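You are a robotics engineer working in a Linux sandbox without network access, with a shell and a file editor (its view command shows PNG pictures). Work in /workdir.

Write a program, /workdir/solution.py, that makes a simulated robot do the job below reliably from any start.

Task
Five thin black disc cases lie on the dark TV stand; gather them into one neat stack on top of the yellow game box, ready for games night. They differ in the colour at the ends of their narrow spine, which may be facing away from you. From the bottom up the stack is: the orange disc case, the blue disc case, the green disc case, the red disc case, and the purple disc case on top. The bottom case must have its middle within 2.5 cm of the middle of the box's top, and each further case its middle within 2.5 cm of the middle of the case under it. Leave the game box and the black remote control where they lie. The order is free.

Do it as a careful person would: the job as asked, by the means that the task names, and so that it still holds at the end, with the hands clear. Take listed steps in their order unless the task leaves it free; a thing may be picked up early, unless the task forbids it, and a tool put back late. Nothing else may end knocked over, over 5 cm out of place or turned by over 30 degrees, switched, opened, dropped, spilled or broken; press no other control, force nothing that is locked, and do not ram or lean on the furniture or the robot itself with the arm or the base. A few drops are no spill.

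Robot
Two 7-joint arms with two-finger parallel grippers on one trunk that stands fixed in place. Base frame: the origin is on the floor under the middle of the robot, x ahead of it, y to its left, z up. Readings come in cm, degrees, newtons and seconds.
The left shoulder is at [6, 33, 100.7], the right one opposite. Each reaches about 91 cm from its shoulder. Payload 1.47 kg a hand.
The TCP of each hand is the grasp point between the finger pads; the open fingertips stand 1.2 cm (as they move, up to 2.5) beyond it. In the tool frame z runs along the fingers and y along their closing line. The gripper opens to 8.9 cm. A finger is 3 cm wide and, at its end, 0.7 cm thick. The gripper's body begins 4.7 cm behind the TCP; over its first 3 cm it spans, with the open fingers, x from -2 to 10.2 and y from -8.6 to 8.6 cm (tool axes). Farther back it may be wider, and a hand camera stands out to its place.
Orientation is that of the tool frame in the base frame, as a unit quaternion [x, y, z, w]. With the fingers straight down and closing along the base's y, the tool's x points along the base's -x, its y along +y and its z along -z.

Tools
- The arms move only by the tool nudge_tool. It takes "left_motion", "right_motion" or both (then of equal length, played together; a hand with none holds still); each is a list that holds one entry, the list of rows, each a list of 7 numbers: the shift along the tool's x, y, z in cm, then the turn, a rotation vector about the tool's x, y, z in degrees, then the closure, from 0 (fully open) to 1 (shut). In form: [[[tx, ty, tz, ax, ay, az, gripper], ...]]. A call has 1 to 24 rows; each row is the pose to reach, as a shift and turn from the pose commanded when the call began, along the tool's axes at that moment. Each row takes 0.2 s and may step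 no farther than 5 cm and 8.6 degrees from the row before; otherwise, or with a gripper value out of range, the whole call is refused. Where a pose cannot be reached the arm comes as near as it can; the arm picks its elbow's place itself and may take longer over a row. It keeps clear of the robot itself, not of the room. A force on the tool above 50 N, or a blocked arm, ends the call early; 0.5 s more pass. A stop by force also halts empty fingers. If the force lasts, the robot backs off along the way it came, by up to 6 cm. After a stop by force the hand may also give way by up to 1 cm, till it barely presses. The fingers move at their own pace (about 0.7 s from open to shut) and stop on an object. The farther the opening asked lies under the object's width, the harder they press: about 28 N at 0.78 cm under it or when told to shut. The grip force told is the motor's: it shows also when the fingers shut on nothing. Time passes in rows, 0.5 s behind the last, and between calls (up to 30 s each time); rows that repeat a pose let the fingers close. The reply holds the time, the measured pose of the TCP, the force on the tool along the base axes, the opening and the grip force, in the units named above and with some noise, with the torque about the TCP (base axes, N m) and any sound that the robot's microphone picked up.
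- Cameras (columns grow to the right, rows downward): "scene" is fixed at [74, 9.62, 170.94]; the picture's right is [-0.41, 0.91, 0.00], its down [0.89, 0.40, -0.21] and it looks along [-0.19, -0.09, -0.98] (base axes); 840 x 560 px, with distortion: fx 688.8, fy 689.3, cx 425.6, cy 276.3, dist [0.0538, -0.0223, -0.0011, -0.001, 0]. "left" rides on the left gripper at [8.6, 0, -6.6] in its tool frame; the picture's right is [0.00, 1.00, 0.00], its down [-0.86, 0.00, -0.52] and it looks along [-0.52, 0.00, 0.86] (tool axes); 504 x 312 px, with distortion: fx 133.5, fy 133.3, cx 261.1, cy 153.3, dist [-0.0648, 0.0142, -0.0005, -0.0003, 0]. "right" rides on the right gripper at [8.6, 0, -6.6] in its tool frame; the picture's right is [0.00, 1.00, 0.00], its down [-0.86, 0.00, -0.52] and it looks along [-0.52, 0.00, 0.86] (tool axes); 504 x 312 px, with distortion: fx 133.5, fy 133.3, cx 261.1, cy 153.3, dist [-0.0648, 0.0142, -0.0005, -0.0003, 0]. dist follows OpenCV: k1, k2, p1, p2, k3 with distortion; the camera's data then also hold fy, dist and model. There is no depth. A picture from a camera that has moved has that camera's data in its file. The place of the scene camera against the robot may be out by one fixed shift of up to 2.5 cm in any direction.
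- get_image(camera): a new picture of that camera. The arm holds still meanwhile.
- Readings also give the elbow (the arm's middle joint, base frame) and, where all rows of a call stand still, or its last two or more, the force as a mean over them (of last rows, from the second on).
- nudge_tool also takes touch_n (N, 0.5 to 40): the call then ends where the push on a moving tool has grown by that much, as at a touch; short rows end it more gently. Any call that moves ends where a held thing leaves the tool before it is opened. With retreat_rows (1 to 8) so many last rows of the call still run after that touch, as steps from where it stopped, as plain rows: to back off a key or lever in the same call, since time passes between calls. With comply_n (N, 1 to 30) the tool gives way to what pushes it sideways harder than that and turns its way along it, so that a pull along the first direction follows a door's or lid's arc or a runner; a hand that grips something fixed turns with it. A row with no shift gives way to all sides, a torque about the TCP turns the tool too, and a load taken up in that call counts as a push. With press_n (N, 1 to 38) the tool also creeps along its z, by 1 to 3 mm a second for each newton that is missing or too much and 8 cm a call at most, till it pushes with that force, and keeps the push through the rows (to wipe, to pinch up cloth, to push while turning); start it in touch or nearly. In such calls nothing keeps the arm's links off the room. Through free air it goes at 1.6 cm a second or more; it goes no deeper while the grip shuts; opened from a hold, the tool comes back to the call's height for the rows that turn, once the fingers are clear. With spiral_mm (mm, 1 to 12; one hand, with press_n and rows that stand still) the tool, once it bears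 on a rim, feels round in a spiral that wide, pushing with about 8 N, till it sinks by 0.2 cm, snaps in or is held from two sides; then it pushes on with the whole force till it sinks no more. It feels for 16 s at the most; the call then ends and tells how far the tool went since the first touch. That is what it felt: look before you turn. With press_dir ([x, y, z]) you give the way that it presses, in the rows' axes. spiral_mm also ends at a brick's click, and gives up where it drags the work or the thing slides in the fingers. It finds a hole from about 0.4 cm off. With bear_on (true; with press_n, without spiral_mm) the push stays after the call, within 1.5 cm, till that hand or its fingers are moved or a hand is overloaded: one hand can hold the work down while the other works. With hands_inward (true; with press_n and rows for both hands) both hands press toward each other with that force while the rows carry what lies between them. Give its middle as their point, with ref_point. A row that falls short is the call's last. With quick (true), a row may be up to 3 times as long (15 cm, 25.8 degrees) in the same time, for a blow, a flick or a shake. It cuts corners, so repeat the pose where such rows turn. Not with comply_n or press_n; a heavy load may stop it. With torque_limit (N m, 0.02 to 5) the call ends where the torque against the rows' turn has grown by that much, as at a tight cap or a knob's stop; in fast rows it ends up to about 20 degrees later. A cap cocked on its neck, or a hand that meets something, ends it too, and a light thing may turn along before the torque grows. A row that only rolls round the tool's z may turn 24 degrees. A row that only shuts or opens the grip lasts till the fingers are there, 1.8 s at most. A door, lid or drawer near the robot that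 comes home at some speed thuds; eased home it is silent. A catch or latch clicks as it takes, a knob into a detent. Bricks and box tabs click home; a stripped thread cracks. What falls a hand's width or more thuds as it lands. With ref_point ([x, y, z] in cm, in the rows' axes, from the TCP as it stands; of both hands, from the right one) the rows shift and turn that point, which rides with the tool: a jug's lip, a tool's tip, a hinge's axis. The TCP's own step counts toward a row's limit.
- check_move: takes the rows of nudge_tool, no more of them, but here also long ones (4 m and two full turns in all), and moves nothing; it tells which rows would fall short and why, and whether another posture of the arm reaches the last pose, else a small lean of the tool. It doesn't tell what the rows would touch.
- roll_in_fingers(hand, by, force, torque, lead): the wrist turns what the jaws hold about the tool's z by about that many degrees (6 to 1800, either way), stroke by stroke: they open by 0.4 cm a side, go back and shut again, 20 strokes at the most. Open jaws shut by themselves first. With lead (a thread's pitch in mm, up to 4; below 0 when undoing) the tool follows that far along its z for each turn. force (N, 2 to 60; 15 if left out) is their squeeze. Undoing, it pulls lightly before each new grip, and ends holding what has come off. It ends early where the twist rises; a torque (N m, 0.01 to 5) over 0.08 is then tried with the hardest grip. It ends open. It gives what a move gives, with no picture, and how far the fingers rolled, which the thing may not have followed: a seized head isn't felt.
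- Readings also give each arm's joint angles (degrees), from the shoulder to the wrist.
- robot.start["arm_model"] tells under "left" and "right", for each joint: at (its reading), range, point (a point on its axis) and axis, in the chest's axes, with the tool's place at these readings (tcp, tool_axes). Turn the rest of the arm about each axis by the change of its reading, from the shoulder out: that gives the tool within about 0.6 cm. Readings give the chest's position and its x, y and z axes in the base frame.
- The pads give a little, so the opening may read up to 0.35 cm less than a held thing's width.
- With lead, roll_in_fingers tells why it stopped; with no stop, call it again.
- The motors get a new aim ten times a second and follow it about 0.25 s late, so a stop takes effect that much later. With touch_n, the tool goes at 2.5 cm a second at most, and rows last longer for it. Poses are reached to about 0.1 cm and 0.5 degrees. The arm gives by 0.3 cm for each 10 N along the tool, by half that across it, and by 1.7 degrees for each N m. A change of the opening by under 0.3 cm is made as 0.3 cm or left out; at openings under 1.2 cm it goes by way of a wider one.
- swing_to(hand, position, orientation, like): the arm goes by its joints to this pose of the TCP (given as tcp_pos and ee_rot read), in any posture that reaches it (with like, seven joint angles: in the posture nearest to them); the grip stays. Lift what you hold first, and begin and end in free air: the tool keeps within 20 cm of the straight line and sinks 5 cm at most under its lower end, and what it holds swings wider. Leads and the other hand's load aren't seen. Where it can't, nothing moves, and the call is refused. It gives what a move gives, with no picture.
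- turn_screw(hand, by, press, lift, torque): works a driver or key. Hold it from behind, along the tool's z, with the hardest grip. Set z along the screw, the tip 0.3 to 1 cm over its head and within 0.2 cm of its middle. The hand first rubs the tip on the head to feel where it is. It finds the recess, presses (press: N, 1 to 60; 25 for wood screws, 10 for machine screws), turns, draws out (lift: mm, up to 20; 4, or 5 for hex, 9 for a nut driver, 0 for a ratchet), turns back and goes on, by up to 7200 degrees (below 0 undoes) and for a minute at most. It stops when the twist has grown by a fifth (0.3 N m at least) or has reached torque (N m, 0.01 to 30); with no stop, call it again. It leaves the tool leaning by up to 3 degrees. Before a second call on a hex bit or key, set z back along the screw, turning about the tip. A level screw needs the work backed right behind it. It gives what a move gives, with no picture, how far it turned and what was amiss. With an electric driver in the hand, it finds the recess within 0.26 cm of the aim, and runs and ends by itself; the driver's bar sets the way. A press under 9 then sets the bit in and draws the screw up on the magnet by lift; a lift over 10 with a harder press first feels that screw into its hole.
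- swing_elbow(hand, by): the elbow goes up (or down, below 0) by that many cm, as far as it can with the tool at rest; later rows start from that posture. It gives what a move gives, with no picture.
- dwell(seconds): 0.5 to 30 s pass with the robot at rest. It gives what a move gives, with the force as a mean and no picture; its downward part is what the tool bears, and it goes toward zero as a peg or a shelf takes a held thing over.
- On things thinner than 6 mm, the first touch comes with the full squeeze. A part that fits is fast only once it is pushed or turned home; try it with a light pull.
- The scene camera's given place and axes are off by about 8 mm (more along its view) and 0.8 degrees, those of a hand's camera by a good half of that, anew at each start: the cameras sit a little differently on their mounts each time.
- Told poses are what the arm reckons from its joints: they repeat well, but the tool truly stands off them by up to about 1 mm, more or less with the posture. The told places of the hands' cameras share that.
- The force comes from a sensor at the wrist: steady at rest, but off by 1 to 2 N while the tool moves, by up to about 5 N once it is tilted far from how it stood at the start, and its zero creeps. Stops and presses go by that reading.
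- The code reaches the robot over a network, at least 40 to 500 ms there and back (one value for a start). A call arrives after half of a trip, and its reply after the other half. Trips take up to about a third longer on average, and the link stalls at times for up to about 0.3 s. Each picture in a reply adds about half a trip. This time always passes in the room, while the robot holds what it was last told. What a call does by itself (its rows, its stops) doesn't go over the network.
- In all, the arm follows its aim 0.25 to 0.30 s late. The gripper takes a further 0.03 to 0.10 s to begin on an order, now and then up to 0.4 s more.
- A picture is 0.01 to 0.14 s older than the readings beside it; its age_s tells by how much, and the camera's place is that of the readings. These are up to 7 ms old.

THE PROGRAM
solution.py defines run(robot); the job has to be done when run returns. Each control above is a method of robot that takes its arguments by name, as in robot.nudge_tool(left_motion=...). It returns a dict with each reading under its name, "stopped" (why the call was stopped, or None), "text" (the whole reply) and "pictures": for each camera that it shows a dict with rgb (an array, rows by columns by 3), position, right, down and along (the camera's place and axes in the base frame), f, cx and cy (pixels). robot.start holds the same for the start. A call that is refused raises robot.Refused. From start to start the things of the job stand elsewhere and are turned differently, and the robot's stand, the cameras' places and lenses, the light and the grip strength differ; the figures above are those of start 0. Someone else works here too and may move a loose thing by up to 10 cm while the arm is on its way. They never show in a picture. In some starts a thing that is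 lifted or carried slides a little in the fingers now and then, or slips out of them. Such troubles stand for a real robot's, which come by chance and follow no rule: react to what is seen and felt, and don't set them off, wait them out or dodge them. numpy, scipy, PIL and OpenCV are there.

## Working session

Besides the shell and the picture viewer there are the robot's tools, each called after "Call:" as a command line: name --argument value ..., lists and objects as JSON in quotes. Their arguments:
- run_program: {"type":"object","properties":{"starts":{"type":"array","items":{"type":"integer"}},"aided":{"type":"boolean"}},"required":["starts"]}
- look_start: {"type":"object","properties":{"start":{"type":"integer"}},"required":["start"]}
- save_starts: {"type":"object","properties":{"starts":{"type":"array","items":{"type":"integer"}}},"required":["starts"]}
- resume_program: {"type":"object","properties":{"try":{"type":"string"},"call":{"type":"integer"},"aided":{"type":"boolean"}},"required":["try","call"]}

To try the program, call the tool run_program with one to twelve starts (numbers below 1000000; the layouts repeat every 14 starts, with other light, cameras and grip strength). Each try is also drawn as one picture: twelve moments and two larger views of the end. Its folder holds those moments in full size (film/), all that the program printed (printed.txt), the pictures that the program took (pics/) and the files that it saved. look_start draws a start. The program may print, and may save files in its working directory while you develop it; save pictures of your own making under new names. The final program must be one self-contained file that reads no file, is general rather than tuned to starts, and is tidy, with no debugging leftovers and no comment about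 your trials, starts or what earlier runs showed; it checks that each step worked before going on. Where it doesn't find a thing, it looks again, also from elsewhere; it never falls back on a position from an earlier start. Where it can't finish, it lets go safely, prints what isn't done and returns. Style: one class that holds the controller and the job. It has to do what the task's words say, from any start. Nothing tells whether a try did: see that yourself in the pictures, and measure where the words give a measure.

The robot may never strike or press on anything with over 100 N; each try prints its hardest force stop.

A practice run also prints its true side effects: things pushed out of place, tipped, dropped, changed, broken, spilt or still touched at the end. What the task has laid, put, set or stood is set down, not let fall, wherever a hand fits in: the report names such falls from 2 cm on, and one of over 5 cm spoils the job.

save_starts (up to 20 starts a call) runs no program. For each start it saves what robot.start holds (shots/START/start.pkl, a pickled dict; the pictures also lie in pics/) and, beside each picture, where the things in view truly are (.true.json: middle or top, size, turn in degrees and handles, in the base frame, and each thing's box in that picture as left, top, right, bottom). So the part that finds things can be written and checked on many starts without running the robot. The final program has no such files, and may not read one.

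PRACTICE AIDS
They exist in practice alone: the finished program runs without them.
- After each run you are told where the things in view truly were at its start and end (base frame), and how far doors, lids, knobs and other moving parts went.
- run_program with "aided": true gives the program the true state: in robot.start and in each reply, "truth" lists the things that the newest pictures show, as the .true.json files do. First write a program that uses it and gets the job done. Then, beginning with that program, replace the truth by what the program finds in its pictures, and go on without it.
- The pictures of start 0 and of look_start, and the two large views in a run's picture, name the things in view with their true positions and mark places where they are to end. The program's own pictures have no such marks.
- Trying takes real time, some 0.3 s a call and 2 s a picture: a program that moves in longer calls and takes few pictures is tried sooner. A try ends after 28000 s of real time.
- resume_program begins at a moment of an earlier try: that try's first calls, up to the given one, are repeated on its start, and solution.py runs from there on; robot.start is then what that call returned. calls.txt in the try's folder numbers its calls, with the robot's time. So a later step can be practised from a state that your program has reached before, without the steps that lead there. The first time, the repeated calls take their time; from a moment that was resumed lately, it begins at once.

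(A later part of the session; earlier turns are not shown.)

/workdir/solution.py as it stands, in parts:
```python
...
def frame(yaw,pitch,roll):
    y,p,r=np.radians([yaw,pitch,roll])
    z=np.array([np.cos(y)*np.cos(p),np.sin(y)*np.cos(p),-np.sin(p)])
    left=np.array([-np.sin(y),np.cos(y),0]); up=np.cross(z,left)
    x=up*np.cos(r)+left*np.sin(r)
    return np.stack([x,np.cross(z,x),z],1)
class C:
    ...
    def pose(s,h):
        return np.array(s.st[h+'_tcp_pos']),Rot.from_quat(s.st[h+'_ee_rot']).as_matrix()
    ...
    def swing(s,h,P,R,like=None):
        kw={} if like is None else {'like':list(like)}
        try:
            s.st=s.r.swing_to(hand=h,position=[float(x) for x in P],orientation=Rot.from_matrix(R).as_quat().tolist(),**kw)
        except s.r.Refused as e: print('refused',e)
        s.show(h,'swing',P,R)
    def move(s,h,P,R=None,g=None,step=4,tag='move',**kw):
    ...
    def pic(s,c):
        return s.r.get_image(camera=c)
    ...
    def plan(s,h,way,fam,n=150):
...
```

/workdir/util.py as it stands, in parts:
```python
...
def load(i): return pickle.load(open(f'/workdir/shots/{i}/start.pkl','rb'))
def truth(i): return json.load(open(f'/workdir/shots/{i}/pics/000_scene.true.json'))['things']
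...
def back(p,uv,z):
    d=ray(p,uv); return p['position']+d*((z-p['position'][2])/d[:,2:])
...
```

```bash
cd /workdir; cut -c1-230 runs/004_start11/printed.txt | sed -n '18,32p'; ls runs/004_start11/pics | grep png | tr '\n' ' '; cat > mont.py <<'EOF'
import sys,cv2,numpy as np,glob
def mont(files,out,cols=3,w=560,gamma=0.7):
    ims=[]
    for f in files:
        im=cv2.imread(f); im=cv2.resize(im,(w,int(w*0.66)),interpolation=cv2.INTER_AREA if im.shape[1]>w else cv2.INTER_CUBIC)
        im=((im/255.)**gamma*255).astype('uint8'); cv2.putText(im,f.split('/')[-1],(5,18),0,.6,(0,255,0),2); ims.append(im)
    while len(ims)%cols: ims.append(np.zeros_like(ims[0]))
    cv2.imwrite(out,np.vstack([np.hstack(ims[i:i+cols]) for i in range(0,len(ims),cols)]))
if __name__=='__main__':
    mont(sys.argv[3:],'/workdir/v/a.png',int(sys.argv[1]),int(sys.argv[2]))
EOF
python3 mont.py 3 500 $(ls runs/004_start11/pics/*left.png | sed -n '2,4p;6,9p;12,14p') $(ls runs/004_start11/pics/*right.png | tail -1) $(ls runs/004_start11/pics/*scene.png | tail -1)
```

```text
14.0 left press [54.95 -3.36 71.48] err 0.15 0.2 q [ -14.   63.   56.  107. -100.   41.   74.] elb [ 34.  35. 111.] F [0.0, -0.9, 3.5] gap 6.22 0.8 None
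15.3 left dw [54.95 -3.36 71.48]  q [ -14.   63.   56.  107. -100.   41.   74.] elb [ 34.  35. 111.] F [0.0, -1.2, 3.2] gap 6.22 0.4 None
17.4 left drag [50.11 -3.33 71.46] err 0.21 0.3 q [ -14.   59.   57.  115. -103.   41.   83.] elb [ 33.  35. 113.] F [1.2, -0.7, 4.3] gap 6.25 1.2 None
dragged [{'centre': [53.2, -3.3, 68.3], 'yaw': -23.0, 'tilt': 90, 'foot_top_z': [67.6, 69.0]}, {'centre': [74.3, -0.3, 70.1], 'yaw': -93.0, 'tilt': 0, 'foot_top_z': [67.6, 72.6]}]
20.0 left move [49.99 -3.21 87.26] err 0.26 0.3 q [-28.  45.  78. 120. -78.  48.  66.] elb [ 27.  39. 121.] F [0.0, -0.4, 0.1] gap 6.22 0.1 None
lifted [{'centre': [53.1, -3.2, 68.3], 'yaw': 0.0, 'tilt': 90, 'foot_top_z': [67.6, 69.0]}, {'centre': [74.3, -0.3, 70.1], 'yaw': -93.0, 'tilt': 0, 'foot_top_z': [67.6, 72.6]}]
plan F 110 score 27.9 [   7.   21.   55.  134. -108.   67. -130.] [  24.   59.   20.  104. -147.   84. -114.]
25.9 left swing [45.   -3.26 88.03] err 0.05 0.1 q [   9.   20.   52.  134. -107.   66. -130.] elb [ 18.  27. 127.] F [0.5, -0.3, -0.1] gap 6.22 0.0 None
swung [{'centre': [53.1, -3.2, 68.3], 'yaw': 0.0, 'tilt': 90, 'foot_top_z': [67.6, 69.0]}, {'centre': [74.3, -0.3, 70.1], 'yaw': -93.0, 'tilt': 0, 'foot_top_z': [67.6, 72.6]}]
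28.6 left move [42.98 -3.43 71.98] err 0.13 0.0 q [  24.   48.   39.  129. -123.   82. -115.] elb [ 27.  20. 117.] F [0.4, -0.8, 0.1] gap 4.48 0.1 None
30.2 left move [43.02 -3.29 70.59] err 2.29 15.5 q [  31.   55.   34.  126. -127.   94. -110.] elb [ 27.  17. 114.] F [0.5, -0.4, -0.1] gap 4.48 0.0 None
31.3 left move [43.01 -3.28 70.57] err 2.48 15.5 q [  31.   55.   34.  126. -127.   94. -110.] elb [ 27.  17. 114.] F [0.5, -0.3, 0.0] gap 4.48 0.0 None
32.3 left move [43.01 -3.28 70.57] err 3.02 15.5 q [  31.   55.   34.  126. -127.   94. -110.] elb [ 27.  17. 114.] F [0.5, -0.2, 0.0] gap 4.48 0.0 None
33.3 left move [43.01 -3.28 70.57] err 3.37 15.5 q [  31.   55.   34.  126. -127.   94. -110.] elb [ 27.  17. 114.] F [0.4, -0.2, 0.0] gap 4.48 0.0 None
34.8 left move [43.01 -3.28 70.57] err 4.59 15.5 q [  31.   55.   34.  126. -127.   94. -110.] elb [ 27.  17. 114.] F [0.5, -0.2, 0.1] gap 4.48 0.0 None
000_left.png 000_right.png 000_scene.png 003_left.png 005_left.png 006_scene.png 009_left.png 010_scene.png 014_scene.png 015_left.png 017_scene.png 018_left.png 021_left.png 022_scene.png 024_left.png 030_left.png 032_left.png 034_left.png 035_scene.png 037_left.png 038_scene.png 040_left.png 041_scene.png 043_left.png 044_scene.png 045_right.png 
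```

View /workdir/v/a.png

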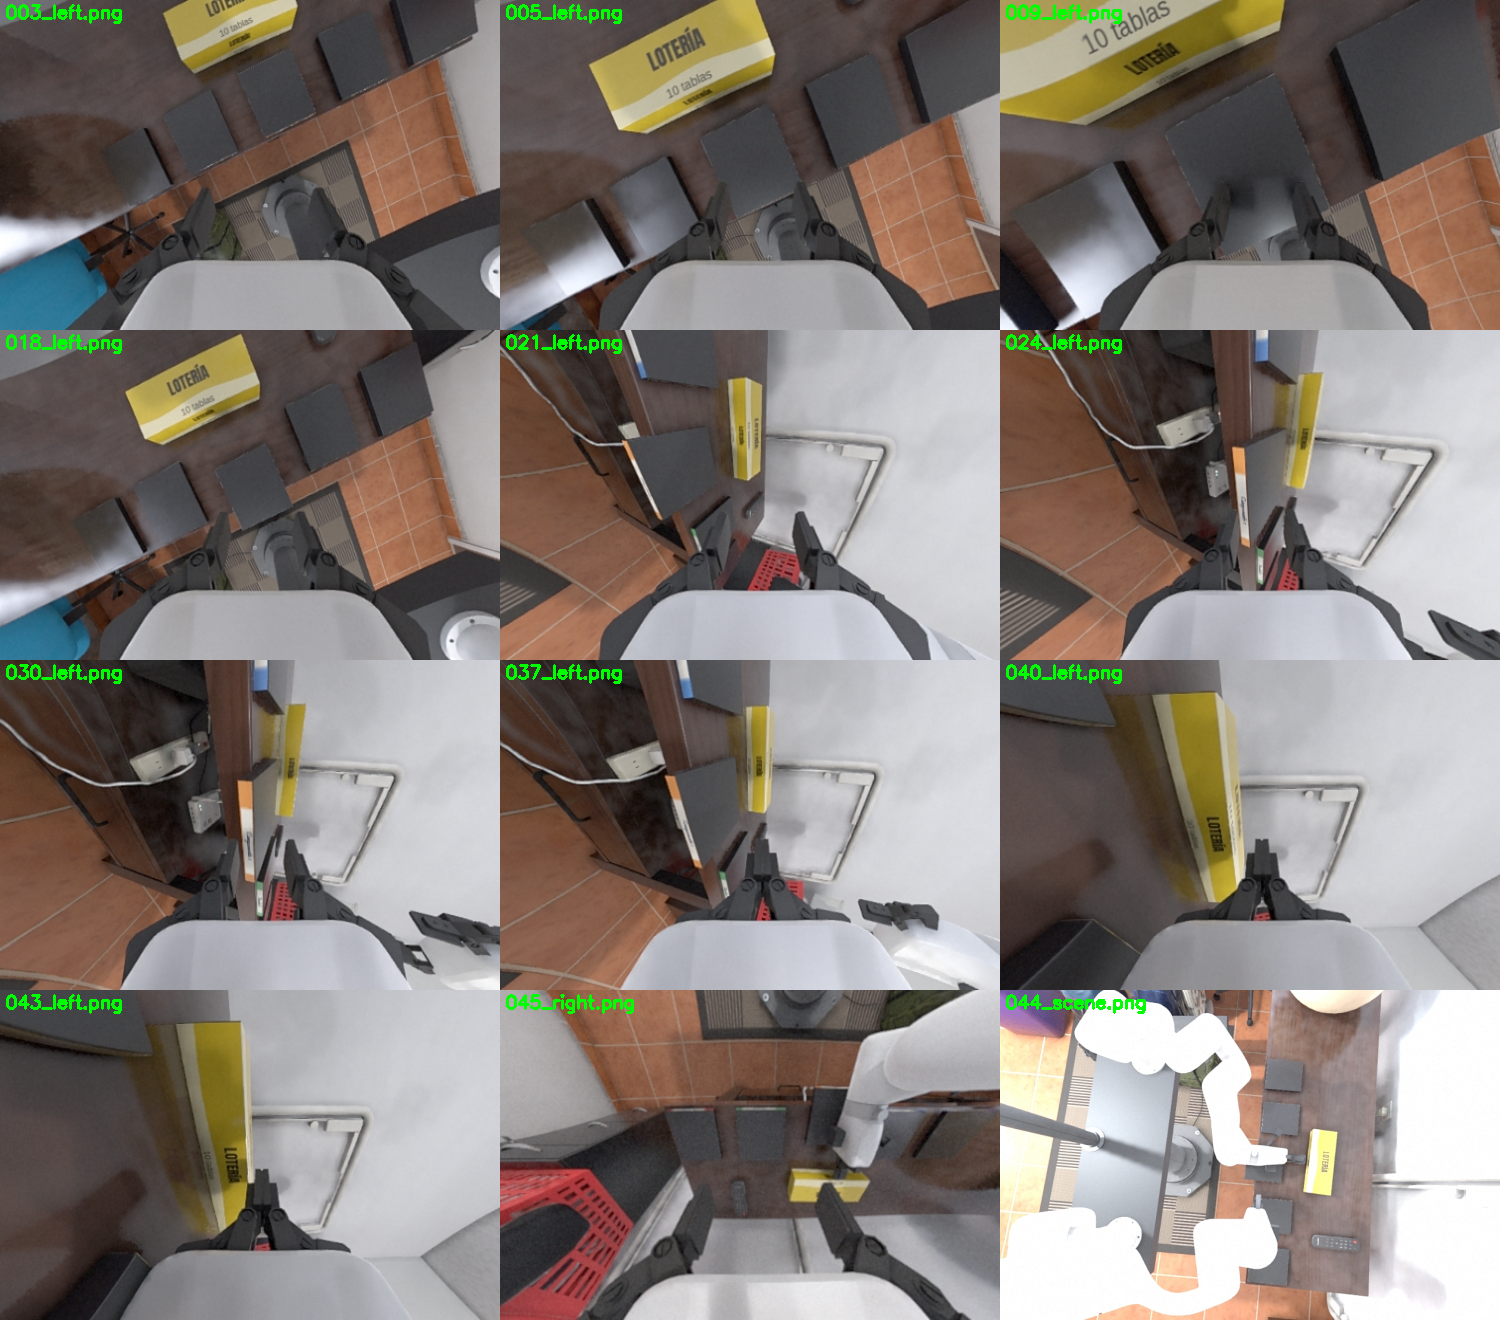

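```bash
cd /workdir; cat ctl.txt > solution.py; cat >> solution.py <<'EOF'
def chk(c,h,way):
    p,r=c.pose(h)
    rows=[[*(r.T@(np.array(P)-p)),*np.degrees(Rot.from_matrix(r.T@R).as_rotvec()),0.5] for P,R in way]
    return c.r.check_move(**{h+'_motion':[np.array(rows).tolist()]})
def run(robot):
    c=C(robot);h='left'
    for y in (-3,20,33,44):
      for yaw in (0,-20,15):
        if y>30 and yaw<0: continue
        Rf=frame(yaw,0,90)
        way=[([48,y,88],frame(yaw,20,90)),([48,y,82],Rf),([47,y,68.3],Rf)]
        c.swing(h,*way[0],c.plan(h,way,'F'))
        c.move(h,*way[1],g=.5)
        out=[]
        for x in (43,44,45,46,47,48,49):
            r=chk(c,h,[([x,y,82],Rf),([x,y,68.3],Rf)])
            if x in (43,49) and y==-3 and yaw==0: print(r)
            out.append((x,r['text'][:60]))
        print(y,yaw,out)
        c.move(h,*way[0])
EOF
```

```text
(no output)
```

Call:
run_program --starts '[0]'

```text
start 0: the program ran to its end; ended at 87 s after 100 calls; force stops 0; side effects: none; picture: runs/005_start0/film.png
truly, at the start (base frame, cm): disc case middle [63.0, 1.7, 68.3], turned 90.0 degrees; board game box middle [84.0, 3.5, 70.1], turned 117.0 degrees; disc case middle [63.0, 20.7, 68.3], turned 90.0 degrees; disc case middle [63.0, -17.3, 68.3], turned 90.0 degrees; disc case middle [63.0, -35.3, 68.3], turned -90.0 degrees; disc case middle [63.0, 38.7, 68.3], turned 90.0 degrees; remote control middle [87.0, -25.0, 68.5], turned -90.0 degrees
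truly, at the end (base frame, cm): disc case middle [63.0, 1.7, 68.3], turned 90.0 degrees; board game box middle [84.0, 3.5, 70.1], turned 117.0 degrees; disc case middle [63.0, 20.7, 68.3], turned 90.0 degrees; disc case middle [63.0, -17.3, 68.3], turned 90.0 degrees; disc case middle [63.0, -35.3, 68.3], turned -90.0 degrees; disc case middle [63.0, 38.7, 68.3], turned 90.0 degrees; remote control middle [87.0, -25.0, 68.5], turned -90.0 degrees
0.2 None
62.5 left move [47.96 32.98 82.03] err 0.05 0.4 q [  57.   32.  -28.  162. -134.   87.  -73.] elb [ 19.  18. 123.] F [-1.6, 1.7, -0.7] gap 4.4 0.0 None
33 15 [(43, 'left hand would fall short: row 2 (row 2: the arm would meet'), (44, 'every row is in reach'), (45, 'every row is in reach'), (46, 'every row is in reach'), (47, 'every row is in reach'), (48, 'every row is in reach'), (49, 'every row is in reach')]
65.6 left move [48.03 32.9  87.99] err 0.10 0.3 q [  53.  -16.  -46.  166. -148.   53. -115.] elb [  6.  39. 130.] F [-1.1, 1.1, -0.9] gap 4.4 0.0 None
plan F 32 score -25.2 [  96.  111.  -64.  169. -175.   81.   21.] [  83.  110.  -30.  139. -116.   78.  -17.]
70.3 left swing [47.97 43.98 88.02] err 0.04 0.2 q [  96.  111.  -65.  169. -176.   82.   20.] elb [ 8.  6. 88.] F [-1.1, 0.9, -0.7] gap 4.4 0.1 None
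71.8 left move [48.   43.99 81.91] err 0.09 0.5 q [  90.  102.  -43.  158. -131.   75.   -5.] elb [10.  5. 91.] F [-1.1, 1.8, -0.9] gap 4.4 0.1 None
44 0 [(43, 'left hand would fall short: row 2 (row 2: the arm would meet'), (44, 'left hand would fall short: row 2 (row 2: the arm would meet'), (45, 'every row is in reach'), (46, 'every row is in reach'), (47, 'every row is in reach'), (48, 'every row is in reach'), (49, 'every row is in reach')]
75.1 left move [48.07 44.02 88.1 ] err 0.12 0.3 q [  96.  112.  -64.  169. -175.   82.   21.] elb [ 8.  6. 88.] F [-1.1, 0.8, -0.9] gap 4.4 0.1 None
plan F 27 score -46.4 [-128.   30.  104.  163. -175.   44. -123.] [ -64.   71.   19.  144. -221.  104. -126.]
83.2 left swing [48.   44.04 87.94] err 0.07 0.1 q [-128.   30.  103.  163. -176.   44. -123.] elb [  2.  47. 127.] F [-1.3, 1.4, -1.0] gap 4.4 0.0 None
84.2 left move [48.   43.93 87.71] err 5.71 19.4 q [-124.   42.   94.  164. -175.   47. -137.] elb [ -0.  52. 123.] F [-1.7, 0.9, -0.6] gap 4.4 0.0 None
44 15 [(43, 'left hand would fall short: row 1, 2 (row 1: joint 5 at its '), (44, 'left hand would fall short: row 1, 2 (row 1: joint 5 at its '), (45, 'left hand would fall short: row 1, 2 (row 1: joint 5 at its '), (46, 'left hand would fall short: row 1, 2 (row 1: joint 5 at its '), (47, 'left hand would fall short: row 1, 2 (row 1: joint 5 at its '), (48, 'left hand would fall short: row 1, 2 (row 1: joint 5 at its '), (49, 'left hand would fall short: row 1, 2 (row 1: joint 5 at its ')]
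86.8 left move [47.96 44.03 88.04] err 0.06 0.3 q [-125.   43.   95.  163. -174.   45. -138.] elb [ -1.  52. 123.] F [-1.6, 1.5, -0.7] gap 4.4 0.0 None
```

```bash
cd /workdir; d=$(ls -d runs/* | tail -1); grep -v ' left move\| left swing' $d/printed.txt | cut -c1-900 | head -12
```

```text
plan F 110 score 33.4 [   6.   26.   54.  133. -116.   73. -129.] [  33.   71.   30.  115. -139.  111. -109.]
{'stopped': None, 'text': "left hand would fall short: row 2 (row 2: the arm would meet the robot's body; short by 9.7 cm and 0.0 degrees; no clear posture reaches the last pose from here; it does with the tool turned by [0.0, 30.0, 0.0] degrees about the base axes)", 'left hand would fall short': "row 2 (row 2: the arm would meet the robot's body; short by 9.7 cm and 0.0 degrees; no clear posture reaches the last pose from here; it does with the tool turned by [0.0, 30.0, 0.0] degrees about the base axes)", 'pictures': {}}
{'stopped': None, 'text': 'every row is in reach', 'every row is in reach': '', 'pictures': {}}
-3 0 [(43, 'left hand would fall short: row 2 (row 2: the arm would meet'), (44, 'left hand would fall short: row 2 (row 2: the arm would meet'), (45, 'every row is in reach'), (46, 'every row is in reach'), (47, 'every row is in reach'), (48, 'every row is in reach'), (49, 'every row is in reach')]
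plan F 130 score 24.8 [  36.   11.   13.  138. -140.   45. -113.] [  45.   61.   10.  125. -150.   99.  -94.]
-3 -20 [(43, 'left hand would fall short: row 2 (row 2: the arm would meet'), (44, 'every row is in reach'), (45, 'every row is in reach'), (46, 'every row is in reach'), (47, 'every row is in reach'), (48, 'every row is in reach'), (49, 'every row is in reach')]
plan F 112 score 26.8 [  11.   37.   57.  123. -106.   91. -130.] [  37.   75.   33.  103. -125.  115. -111.]
-3 15 [(43, 'left hand would fall short: row 2 (row 2: the arm would meet'), (44, 'left hand would fall short: row 2 (row 2: the arm would meet'), (45, 'every row is in reach'), (46, 'every row is in reach'), (47, 'every row is in reach'), (48, 'every row is in reach'), (49, 'every row is in reach')]
plan F 110 score 18.7 [  51.   -8.  -24.  161. -144.   49. -109.] [  55.   62.   -7.  140. -128.   99.  -69.]
20 0 [(43, 'left hand would fall short: row 2 (row 2: the arm would meet'), (44, 'left hand would fall short: row 2 (row 2: the arm would meet'), (45, 'every row is in reach'), (46, 'every row is in reach'), (47, 'every row is in reach'), (48, 'every row is in reach'), (49, 'every row is in reach')]
plan F 20 score -77.5 [ -96.   83.   78.  162. -171.   45.  175.] [ -94.  108.   36.  137. -252.   44.  205.]
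20 -20 [(43, 'left hand would fall short: row 1, 2 (row 1: joint 2, 5 at i'), (44, 'left hand would fall short: row 1, 2 (row 1: joint 2, 5 at i'), (45, 'left hand would fall short: row 1, 2 (row 1: joint 2, 5 at i'), (46, 'left hand would fall short: row 1, 2 (row 1: joint 5 at its '), (47, 'left hand would fall short: row 1, 2 (row 1: joint 5 at its '), (48, 'left hand would fall short: row 1, 2 (row 1: joint 5 at its '), (49, 'left hand would fall short: row 1, 2 (row 1: joint 5 at its ')]
```

```bash
cd /workdir; cat > t.py <<'EOF'
from util import *
np.set_printoptions(precision=1,suppress=True,linewidth=200)
# lamp shade outline: rays of its edge nearest the robot's middle
for i,c,uv in ((2,'scene',[757,400]),(11,'scene',[575,36]),(4,'scene',[770,165]),(8,'left',[402,205]),(4,'left',[370,215]),(12,'left',[392,190])):
    p=load(i)['pictures'][c]
    print(i,c,p['position'],[back(p,[uv],z)[0] for z in ((85,95,105,115,125) if c=='scene' else (80,85,90,95))])
EOF
python3 t.py
cat > plan.py <<'EOF'
from util import *
from kin import frame
import time
np.set_printoptions(precision=0,suppress=True,linewidth=200)
S=load(0)
def fk(h,q):
    m=S['arm_model'][h]; B=len(q)
    R=np.tile(np.eye(3),(B,1,1)); t=np.tile(np.array(S['chest position'],float),(B,1)); pts=[];axs=[]
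    for j,(a,p,ax) in enumerate(zip(m['at'],np.array(m['point']),np.array(m['axis']))):
        pts.append(R@p+t);axs.append(R@ax)
        r=Rot.from_rotvec(np.radians(q[:,j]-a)[:,None]*ax/np.linalg.norm(ax)).as_matrix()
        t=t+np.einsum('bij,bj->bi',R,p-r@p);R=R@r
    return R@np.array(m['tcp'])+t,R@np.array(m['tool_axes']).T,np.stack(pts,1),np.stack(axs,1)
def step(h,q,P,R,damp=.1):
    p,r,pts,axs=fk(h,q)
    e=np.c_[P-p,20*Rot.from_matrix(R@r.transpose(0,2,1)).as_rotvec()]
    J=np.concatenate([np.cross(axs,p[:,None]-pts),20*axs],2)
    d=np.degrees(J@np.linalg.solve(J.transpose(0,2,1)@J+damp*np.eye(6),e[...,None]))[...,0]
    d*=np.minimum(1,20/(np.abs(d).max(1,keepdims=True)+1e-9))
    return q+d,np.linalg.norm(e,axis=1),pts
def plan(h,way,n=200,verbose=False):
    lim=np.array(S['arm_model'][h]['range']);rng=np.random.default_rng(0)
    lo,hi=np.array(([-70,20,-60,70,-170,-30,-170],[100,90,60,150,170,120,170]),float)
    q=rng.uniform(lo,hi,(n,7))
    for _ in range(25):
        q,e,pts=step(h,q,*way[0],damp=2); q=np.clip(q,lim[:,0],lim[:,1])
    q=q[e<.1];q0=q.copy(); sc=np.full((len(q),5),40.)
    for (P0,R0),(P1,R1) in zip(way,way[1:]):
        P0=np.array(P0,float);P1=np.array(P1,float);w=Rot.from_matrix(R1@R0.T).as_rotvec()
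        k=int(max(np.linalg.norm(P1-P0)/3,np.degrees(np.linalg.norm(w))/6))+1
        for t in np.arange(1,k+1)/k:
            for _ in range(3): q,e,pts=step(h,q,P0+t*(P1-P0),Rot.from_rotvec(w*t).as_matrix()@R0)
            m=np.minimum(q-lim[:,0],lim[:,1]-q).min(1)
            wr=(pts[:,5,2]-(P0+t*(P1-P0))[2]-2)*8
            el=(pts[:,3,2]-88)*3
            ins=(pts[:,3,1]*(1 if h=='left' else -1)-2)*3
            sc=np.minimum(sc,np.c_[m,wr,el,ins,40-100*e])
    if not len(q): return -99,None,None,None
    i=np.argmax(sc.min(1))
    return sc[i].min(),q0[i],q[i],sc[i]
if __name__=='__main__':
  for i in (7,11,3,10):
    T=truth(i);cs=[t for t in T if t['name']=='disc case'];b=[t for t in T if 'box' in t['name']][0]
    print(i,b['centre'],b['yaw'])
    for k,hs in ((0,('left','right')),(4,('left',)),(3,('right',))):
      x,y,z=cs[k]['centre'];edge=x-8
      for h in hs:
        for roll in (90,-90):
          res=[]
          for psi in (-30,-15,0,15,30):
            d=np.array([np.cos(np.radians(psi)),np.sin(np.radians(psi)),0])
            B=np.array([*b['centre'][:2],74.5+(0 if k==0 else 5)])-9.8*d
            way=[([edge-3,y,82],frame(0,15,roll)),([edge-6,y,69.3],frame(0,15,roll)),([edge-3,y,68.3],frame(0,0,roll)),([edge-3,y,76],frame(0,0,roll)),(B-10*d+[0,0,2],frame(psi,0,roll)),(B+[0,0,2],frame(psi,0,roll)),(B,frame(psi,4,roll))]
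            r=plan(h,way,120);res.append(r[0])
            if psi==0:r0=r
          print('  y',y,h,roll,np.array(res),r0[1:])
EOF
time python3 plan.py
```

```text
2 scene [ 93.4   6.1 201.1] [array([72.4, 55.3, 85. ]), array([74.2, 51. , 95. ]), array([ 76. ,  46.8, 105. ]), array([ 77.8,  42.6, 115. ]), array([ 79.6,  38.3, 125. ])]
11 scene [ 49.  -10.1 170.8] [array([73.2, 49.9, 85. ]), array([70.4, 42.9, 95. ]), array([ 67.6,  35.9, 105. ]), array([ 64.8,  28.9, 115. ]), array([ 61.9,  22. , 125. ])]
4 scene [ 94.  -10.3 166.2] [array([63.6, 58. , 85. ]), array([67.4, 49.6, 95. ]), array([ 71.1,  41.2, 105. ]), array([ 74.9,  32.8, 115. ]), array([ 78.6,  24.3, 125. ])]
8 left [50.4 24.7 97.7] [array([74.4, 55.9, 80. ]), array([67.6, 47.1, 85. ]), array([60.8, 38.2, 90. ]), array([54. , 29.4, 95. ])]
4 left [ 39.3  23.5 103.5] [array([76. , 57.3, 80. ]), array([68.2, 50.1, 85. ]), array([60.4, 43. , 90. ]), array([52.6, 35.8, 95. ])]
12 left [ 54.2  18.1 103.8] [array([80.2, 53.2, 80. ]), array([74.7, 45.8, 85. ]), array([69.3, 38.5, 90. ]), array([63.8, 31.1, 95. ])]
7 [87.5, 9.2, 70.1] 63.0
  y 6.7 left 90 [ 4. 11. 24. 36. 24.] (array([  35.,   20.,   17.,  146., -125.,   71., -106.]), array([  26.,   63.,   -1.,   87., -150.,   59., -104.]), array([24., 40., 40., 31., 40.]))
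  y 6.7 left -90 [ 5. 11. 26. 35. 25.] (array([  42.,   20.,   10.,  146., -124.,   69.,   75.]), array([  30.,   63.,   -6.,   86., -148.,   57.,   79.]), array([27., 40., 40., 26., 40.]))
  y 6.7 right 90 [-1059.  -293.    30.    19.     6.] (array([  25.,   39.,   40.,  125., -121.,   84.,   58.]), array([  29.,   84.,   21.,   50., -143.,   58.,   46.]), array([30., 30., 32., 30., 39.]))
  y 6.7 right -90 [-1060.  -307.    28.    18.     6.] (array([  23.,   41.,   43.,  126., -122.,   86., -123.]), array([  28.,   85.,   23.,   50., -145.,   58., -134.]), array([28., 29., 32., 31., 39.]))
  y 43.7 left 90 [23. 14. 10. 10. 10.] (array([  80.,   80.,  -61.,  167., -167.,   83.,  -16.]), array([  59.,   69.,  -45.,   87., -134.,   37.,  -80.]), array([13., 11., 20., 10., 40.]))
  y 43.7 left -90 [23. 14.  5.  5.  5.] (array([-103.,   29.,   65.,  161.,  146.,   54.,   71.]), array([-28.,  93.,  68.,  94., 170.,  67.,  21.]), array([ 5.,  5., 27., 40., 39.]))
  y -30.3 right 90 [-930. -177.   15.   15.   15.] (array([  91.,   29.,  -68.,  167., -163.,   64.,  116.]), array([  49.,   76.,  -21.,   55., -111.,   41.,   58.]), array([15., 30., 40., 16., 39.]))
  y -30.3 right -90 [-930. -152.   15.   15.   15.] (array([  89.,   26.,  -67.,  167., -164.,   65.,  -67.]), array([  48.,   76.,  -20.,   55., -112.,   42., -123.]), array([15., 30., 40., 17., 38.]))
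11 [74.3, -0.3, 70.1] -93.0
  y -3.3 left 90 [ 7. 18. 31. 34. 25.] (array([  26.,   34.,   36.,  131., -120.,   80., -118.]), array([  27.,   57.,   16.,  105., -143.,   79., -112.]), array([31., 40., 40., 31., 40.]))
  y -3.3 left -90 [ 7. 18. 30. 34. 26.] (array([  23.,   35.,   39.,  131., -122.,   82.,   61.]), array([  25.,   58.,   18.,  105., -144.,   80.,   67.]), array([30., 40., 40., 33., 40.]))
  y -3.3 right 90 [26. 36. 32. 19.  7.] (array([  30.,   24.,   25.,  141., -123.,   74.,   70.]), array([  32.,   56.,   11.,  105., -141.,   76.,   71.]), array([34., 40., 40., 32., 40.]))
  y -3.3 right -90 [26. 36. 33. 20.  7.] (array([  29.,   25.,   27.,  141., -123.,   74., -110.]), array([  31.,   56.,   12.,  105., -141.,   77., -110.]), array([33., 40., 40., 33., 40.]))
  y 33.7 left 90 [16. 11. 11. 11. 10.] (array([  97.,   52.,  -67.,  167., -164.,   63.,  -40.]), array([  74.,   57.,  -36.,  105., -120.,   49.,  -93.]), array([15., 23., 37., 11., 40.]))
  y 33.7 left -90 [16. 12. 12. 12. 12.] (array([  90.,   39.,  -69.,  168., -168.,   67.,  127.]), array([  65.,   52.,  -25.,  106., -125.,   56.,   82.]), array([12., 28., 40., 19., 40.]))
  y -40.3 right 90 [ 6.  6.  6.  8. 19.] (array([  80.,   58.,  -66.,  168., -174.,   78.,  146.]), array([  64.,   51.,  -24.,  107., -126.,   56.,   83.]), array([ 6., 23., 36., 20., 40.]))
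  y -40.3 right -90 [ 8.  8.  8.  9. 20.] (array([  88.,   72.,  -62.,  168., -167.,   75.,  -20.]), array([  76.,   58.,  -39.,  106., -120.,   47.,  -91.]), array([14., 14., 24.,  8., 40.]))
3 [79.0, -2.0, 70.1] 142.0
  y -3.2 left 90 [ 7. 18. 30. 31. 15.] (array([  26.,   34.,   36.,  131., -120.,   80., -118.]), array([  27.,   62.,   16.,   93., -144.,   73., -116.]), array([30., 39., 40., 31., 40.]))
  y -3.2 left -90 [ 6. 18. 30. 32. 15.] (array([  28.,   33.,   34.,  131., -120.,   79.,   63.]), array([  28.,   62.,   14.,   93., -143.,   72.,   65.]), array([31., 39., 40., 30., 40.]))
  y -3.2 right 90 [25. 35. 31. 16.  7.] (array([  32.,   24.,   24.,  141., -122.,   73.,   70.]), array([  30.,   58.,    7.,   98., -143.,   70.,   71.]), array([31., 40., 40., 31., 40.]))
  y -3.2 right -90 [26. 35. 30. 16.  7.] (array([  29.,   25.,   27.,  141., -123.,   74., -110.]), array([  28.,   59.,    9.,   99., -145.,   71., -110.]), array([30., 40., 40., 33., 40.]))
  y 33.8 left 90 [16. 11. 11. 11. 11.] (array([  96.,   52.,  -67.,  167., -164.,   63.,  -40.]), array([  68.,   62.,  -36.,   93., -119.,   44.,  -97.]), array([15., 23., 37., 11., 40.]))
  y 33.8 left -90 [16. 12. 12. 12. 12.] (array([  90.,   39.,  -69.,  168., -168.,   67.,  128.]), array([  60.,   58.,  -26.,   94., -124.,   50.,   79.]), array([12., 28., 40., 20., 40.]))
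  y -40.3 right 90 [ 6.  6.  6.  9. 20.] (array([  80.,   58.,  -66.,  168., -174.,   78.,  146.]), array([  60.,   55.,  -27.,  100., -129.,   51.,   84.]), array([ 6., 23., 36., 20., 40.]))
  y -40.3 right -90 [ 8.  8.  8.  9. 20.] (array([  88.,   72.,  -62.,  168., -167.,   75.,  -20.]), array([  70.,   62.,  -41.,   99., -124.,   43.,  -89.]), array([14., 14., 24.,  8., 40.]))
10 [81.7, 11.2, 70.1] 74.0
  y 6.7 left 90 [ 4. 12. 27. 37. 33.] (array([  44.,   23.,    1.,  139., -129.,   63., -105.]), array([  36.,   56.,  -10.,  103., -147.,   64.,  -94.]), array([28., 40., 40., 27., 40.]))
  y 6.7 left -90 [ 6. 11. 27. 38. 32.] (array([  44.,   23.,    1.,  139., -129.,   63.,   75.]), array([  36.,   56.,  -10.,  103., -147.,   64.,   86.]), array([28., 40., 40., 27., 40.]))
  y 6.7 right 90 [-644.   -9.   32.   22.    9.] (array([  25.,   40.,   35.,  120., -124.,   78.,   56.]), array([  31.,   76.,   21.,   66., -141.,   68.,   50.]), array([32., 32., 40., 33., 40.]))
  y 6.7 right -90 [-664.  -11.   32.   22.    8.] (array([  26.,   40.,   33.,  120., -123.,   77., -123.]), array([  32.,   76.,   20.,   66., -140.,   67., -129.]), array([33., 32., 40., 32., 40.]))
  y 43.7 left 90 [26. 15.  6.  6.  6.] (array([  75.,   78.,  -66.,  158., -174.,   79.,  -18.]), array([  68.,   64.,  -47.,  103., -137.,   43.,  -73.]), array([ 6., 13., 23., 13., 40.]))
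  y 43.7 left -90 [26. 14.  5. -2. -3.] (array([-91.,  33.,  60., 152., 152.,  52.,  68.]), array([-36.,  89.,  65., 110., 170.,  76.,  24.]), array([ 5.,  8., 34., 40., 40.]))
  y -30.3 right 90 [-725.   12.   13.   13.    9.] (array([  87.,   41.,  -66.,  157., -166.,   59.,  126.]), array([  60.,   71.,  -28.,   69., -107.,   44.,   63.]), array([13., 29., 40., 15., 40.]))
  y -30.3 right -90 [-725.   13.   13.   13.   10.] (array([  85.,   38.,  -65.,  157., -166.,   59.,  -57.]), array([  59.,   70.,  -26.,   69., -108.,   45., -117.]), array([13., 30., 40., 16., 40.]))
real	0m12.889s
user	0m12.750s
sys	0m0.153s
```

```bash
cd /workdir; python3 - <<'EOF'
s=open('ctl.txt').read()
a=s.index("    def plan(s,h,way,fam")
s=s[:a]+'''    def plan(s,h,way,fam,n=200):
        lim=np.array(s.r.start['arm_model'][h]['range']);rng=np.random.default_rng(0)
        lo,hi=np.array({'N':([-60,10,-70,70,-60,-20,-60],[90,80,70,150,60,60,60]),'F':([-20,20,-60,70,-170,30,-170],[100,90,60,150,-100,120,170])}[fam],float)
        q=rng.uniform(lo,hi,(n,7))
        for _ in range(30):
            q,e,pts=s.step(h,q,*way[0],damp=2); q=np.clip(q,lim[:,0],lim[:,1])
        q=q[e<.1];q0=q.copy(); sc=np.full(len(q),40.)
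        for (P0,R0),(P1,R1) in zip(way,way[1:]):
            P0=np.array(P0,float);P1=np.array(P1,float);w=Rot.from_matrix(R1@R0.T).as_rotvec()
            k=int(max(np.linalg.norm(P1-P0)/2.5,np.degrees(np.linalg.norm(w))/5))+1
            for t in np.arange(1,k+1)/k:
                for _ in range(3): q,e,pts=s.step(h,q,P0+t*(P1-P0),Rot.from_rotvec(w*t).as_matrix()@R0)
                m=np.minimum(q-lim[:,0],lim[:,1]-q).min(1)
                wr=(pts[:,5,2]-(P0+t*(P1-P0))[2]-2)*8
                el=(pts[:,3,2]-88)*3
                ins=(pts[:,3,1]*(1 if h=='left' else -1)-2)*3
                sc=np.minimum.reduce([sc,m,wr,el,ins,40-100*e])
        d=np.abs(q0-s.st[h+'_joint angles']).sum(1)
        i=np.argmax(sc-0.02*d); print('plan',fam,len(q),'score %.1f'%sc[i],np.round(q0[i]),np.round(q[i]))
        return q0[i]
'''
open('ctl.txt','w').write(s)
EOF
cat ctl.txt > solution.py; cat >> solution.py <<'EOF'
import json
A=np.array
class J(C):
    def look(s,tag,*cams):
        for cam in ('scene',)+cams:
            r=s.pic(cam)
            if cam=='scene': T=r['truth']
        for t in T:
            if t['name']=='disc case':
                p=A(t['centre']); k=np.argmin([np.linalg.norm(p-c) for c in s.cs])
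                if np.linalg.norm(p-s.cs[k])>9 : k=s.k
                if np.linalg.norm(p-s.cs[k])>0.15: print('   T',tag,k,p,t.get('foot_top_z'))
                s.cs[k]=p
            if 'box' in t['name']:
                if np.linalg.norm(A(t['centre'])-s.box)>.15: print('   T',tag,'box',t)
                s.box=A(t['centre']); s.by=t['yaw']
    def park(s,h):
        sg=1 if h=='left' else -1
        way=[([40,sg*45,92],frame(0,60,0))]*2
        s.grip[h]=1
        s.swing(h,*way[0],s.plan(h,way,'N'))
    def job(s):
        T=s.r.start['truth']
        s.cs=[A(t['centre']) for t in T if t['name']=='disc case']; b=[t for t in T if 'box' in t['name']][0]
        s.box=A(b['centre']); s.by=b['yaw']; edge=s.cs[0][0]-8; s.k=0
        for h in('left','right'):
            p,r=s.pose(h); s.move(h,[40,22*(1 if h=='left' else -1),92],g=0)
        s.look('start','left','right')
        s.park('left');s.park('right'); last=None
        for k in range(5):
            s.k=k
            s.look('before'); c=s.cs[k]
            h='left' if c[1]>0 else 'right'; sg=1 if h=='left' else -1
            if last and last!=h: s.park(last)
            last=h
            Rn=frame(0,65,0)
            way=[([46,c[1]*0.8,88],Rn),([c[0]-3,c[1],86],Rn),([c[0]+1.5,c[1],71.5],Rn),([edge+4.5,c[1],71.5],Rn),([edge,c[1],86],Rn)]
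            s.swing(h,*way[0],s.plan(h,way,'N'))
            s.move(h,*way[1],g=.3); s.look('hover',h)
            c=s.cs[k]
            s.move(h,[c[0]+1.5,c[1],73]); s.look('low',h)
            c=s.cs[k]
            s.move(h,[c[0]+1.5,c[1],73])
            s.move(h,[c[0]+1.5,c[1],70],touch_n=3,step=.25,tag='touch')
            p,r=s.pose(h)
            s.move(h,p+[0,0,-.15],Rn,tag='press')
            s.move(h,p+[edge+3.2-c[0],0,-.05],Rn,step=1.5,tag='drag')
            p,r=s.pose(h);s.move(h,p+[0,0,2],Rn)
            s.move(h,[edge,p[1],86],Rn); s.look('dragged',h)
            c=s.cs[k]
            # grasp offset
            if k==0:
                n=A([np.cos(np.radians(s.by+90)),np.sin(np.radians(s.by+90))]); n*=np.sign(n[0])
                d=float(np.clip(-n[1]*5,-3.5,3.5))
                off=max(0,(4.5+.6+(-7.1+3.2)*n[0]+d*n[1]+1.5*abs(n[1]))/n[0])
            else: d=0; off=3.2+.7
            print('d',d,'off',off)
            roll=90*sg
            R0=frame(0,0,roll);Rp=frame(0,16,roll);R4=frame(0,4,roll)
            G=A([c[0]-7.1+3.2-2.45,c[1]+d,68.3])
            top=72.6+1.4*k
            B=A([s.box[0]-off-7.1+3.2-2.45,s.box[1]+d,top+.7+.95])
            way=[([edge-3,c[1]*0.7,83],Rp),(G+[-2.8,0,8],Rp),(G+[-2.8,0,1],Rp),(G,R0),(G+[0,0,7],R0),([min(B[0]-12,edge+4),B[1],top+3.2],R4),(B+[0,0,1.5],R4),(B,R4)]
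            s.swing(h,*way[0],s.plan(h,way,'F'))
            s.move(h,*way[1],g=0); s.look('ready',h)
            s.move(h,*way[2]); s.look('pre',h)
            s.move(h,*way[3],step=1,touch_n=4,tag='in'); s.move(h,*way[3],g=.6)
            s.move(h,*way[3],g=1,tag='pinch'); s.look('pinched',h)
            s.move(h,*way[4],step=2,tag='lift'); s.look('lifted',h)
            s.move(h,*way[5],step=3,tag='carry'); s.look('carried',h)
            p,r=s.pose(h); rel=s.cs[k]-p; print('rel',rel)
            if s.st[h+'_finger_gap']<.8: print('LOST'); return
            B[:2]=s.box[:2]-[off,0]-rel[:2]
            s.move(h,B+[0,0,1.5],R4,step=2); s.look('over',h)
            if s.st[h+'_finger_gap']<.8: print('LOST'); return
            s.move(h,B,R4,step=.3,touch_n=3,tag='down'); s.look('down')
            s.move(h,B,R4,g=.6,tag='open'); s.look('open',h)
            s.move(h,B-[4.5,0,0],R4,step=1.5,tag='out'); s.look('out',h)
            Rq=frame(0,10,roll)
            P=A([s.box[0]-7.1-2.45,s.cs[k][1],top+1.0+.42])
            s.move(h,[B[0]-4.5,P[1],P[2]],Rq,g=1)
            s.move(h,[B[0]-4.5,P[1],P[2]],Rq,g=1)
            s.move(h,P,Rq,step=.6,touch_n=4,tag='push'); 
            s.move(h,P+[-6,0,3],Rq);s.look('pushed',h)
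            s.move(h,[edge-2,P[1]+sg*10,84],Rp); s.look('away',h)
        s.park(h); s.look('end')
def run(robot): J(robot).job()
EOF
cp solution.py aided1.py
```

```text
(no output)
```

Call:
run_program --starts '[3]' --aided true

```text
start 3: the program did not end by itself; ended at 13644 s after 13323 calls; force stops 0; side effects: disc case is still touched; picture: runs/006_start3/film.png
truly, at the start (base frame, cm): disc case middle [58.0, -3.2, 68.3], turned 90.0 degrees; board game box middle [79.0, -2.0, 70.1], turned 142.0 degrees; disc case middle [58.0, 15.8, 68.3], turned 90.0 degrees; disc case middle [58.0, -22.2, 68.3], turned 90.0 degrees; disc case middle [58.0, -40.3, 68.3], turned -90.0 degrees; disc case middle [58.0, 33.8, 68.3], turned 90.0 degrees; remote control middle [82.0, -30.0, 68.5], turned -90.0 degrees
truly, at the end (base frame, cm): disc case middle [79.0, -2.2, 73.3], turned -114.0 degrees; board game box middle [79.0, -2.0, 70.1], turned 142.0 degrees; disc case middle [79.1, -2.0, 74.7], turned -114.0 degrees; disc case middle [79.8, 17.9, 68.3], turned -1.0 degrees; disc case middle [75.2, 25.2, 79.4], turned -143.0 degrees; disc case middle [58.0, 33.8, 68.3], turned 90.0 degrees; exercise ball middle [72.0, 73.7, 89.4], turned -90.0 degrees
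truly, parts that move: router front aerial turns from 0 (shut) to 75 (open) degrees: 0 at the start, 0 to 0 on the way, 0 at the end; router power button slides from 0 (shut) to 3 (open) mm: -0 at the start, -0 to -0 on the way, -0 at the end; router pairing button slides from 0 (shut) to 3 (open) mm: -0 at the start, -0 to -0 on the way, -0 at the end; backup battery power button slides from 0 (shut) to 3 (open) mm: -0 at the start, -0 to -0 on the way, -0 at the end; backup battery test button slides from 0 (shut) to 3 (open) mm: -0 at the start, -0 to -0 on the way, -0 at the end; router rear aerial turns from 0 (shut) to 75 (open) degrees: 0 at the start, 0 to 0 on the way, 0 at the end
0.25  86.02] err 0.09 0.5 q [  51.   42.  -86.  131. -100.  -52.   96.] elb [ 22. -21. 122.] F [0.2, -0.1, -0.1] gap 6.19 0.0 None
   T dragged 0 [79.  -2.2 73.3] [72.6, 74.0]
   T dragged 0 [79.1 -2.  74.7] [74.0, 75.4]
   T dragged 3 [ 53.2 -40.3  68.3] [67.6, 69.0]
d 0 off 3.9000000000000004
plan F 147 score 12.9 [ 110.   48.  -74.  164. -159.   50.  -46.] [  63.   58.  -31.  100. -127.   50.  -93.]
195.4 right swing [ 47.01 -28.18  83.  ] err 0.03 0.2 q [ 110.   48.  -74.  164. -159.   50.  -46.] elb [  3. -10. 119.] F [0.6, 0.1, -0.6] gap 6.19 0.0 None
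197.6 right move [ 44.06 -40.29  76.32] err 0.02 0.1 q [  74.   66.  -47.  167. -158.   86.  -32.] elb [ 18.  -7. 109.] F [0.5, 0.0, -0.4] gap 8.87 0.1 None
   T ready 0 [79.  -2.2 73.3] [72.6, 74.0]
   T ready 0 [79.1 -2.  74.7] [74.0, 75.4]
199.9 right move [ 44.05 -40.34  69.31] err 0.04 0.1 q [  64.   76.  -34.  157. -149.   91.  -34.] elb [ 22.  -8. 104.] F [0.6, 0.2, -0.3] gap 8.87 0.0 None
   T pre 0 [79.  -2.2 73.3] [72.6, 74.0]
   T pre 0 [79.1 -2.  74.7] [74.0, 75.4]
202.1 right in [ 46.75 -40.24  68.27] err 0.12 0.3 q [  56.   86.  -26.  144. -132.  102.  -36.] elb [ 24. -10.  98.] F [0.5, 0.1, -0.3] gap 8.87 0.1 None
203.0 right move [ 46.94 -40.35  68.36] err 0.12 0.2 q [  56.   86.  -27.  144. -132.  102.  -37.] elb [ 24. -10.  98.] F [0.4, 0.2, -0.3] gap 3.51 0.0 None
204.3 right pinch [ 46.82 -40.28  68.29] err 0.04 0.4 q [  56.   86.  -26.  144. -132.  103.  -36.] elb [ 24. -10.  98.] F [0.7, 0.0, 0.5] gap 1.41 19.5 None
   T pinched 0 [79.  -2.2 73.3] [72.6, 74.0]
   T pinched 0 [79.1 -2.  74.7] [74.0, 75.4]
206.4 right lift [ 46.84 -40.31  75.26] err 0.04 0.2 q [  62.   76.  -34.  155. -137.  100.  -35.] elb [ 23.  -8. 104.] F [0.9, 0.1, -1.1] gap 1.41 20.0 None
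   T lifted 0 [79.  -2.2 73.3] [72.6, 74.0]
   T lifted 0 [79.1 -2.  74.7] [74.0, 75.4]
   T lifted 3 [ 53.2 -40.3  75.3] [74.5, 76.1]
210.3 right carry [54.   -1.96 79.94] err 0.07 0.2 q [  80.   44.  -29.  126. -118.   62.  -92.] elb [ 13. -10. 119.] F [0.3, -0.1, -1.4] gap 1.41 19.7 None
   T carried 0 [79.  -2.2 73.3] [72.6, 74.0]
   T carried 0 [79.1 -2.  74.7] [74.0, 75.4]
   T carried 1 [60.4 -2.  79.6] [78.4, 80.7]
rel [ -0.8  -38.34  -4.64]
214.5 right move [68.66 23.71 79.94] err 14.56 0.3 q [  55.   93.  -14.   23.  -91.   52. -150.] elb [ 24. -10.  94.] F [0.5, 0.1, -1.3] gap 1.41 20.1 None
   T over 0 [79.  -2.2 73.3] [72.6, 74.0]
   T over 0 [79.1 -2.  74.7] [74.0, 75.4]
   T over 3 [75.  23.7 79.5] [78.3, 80.7]
```

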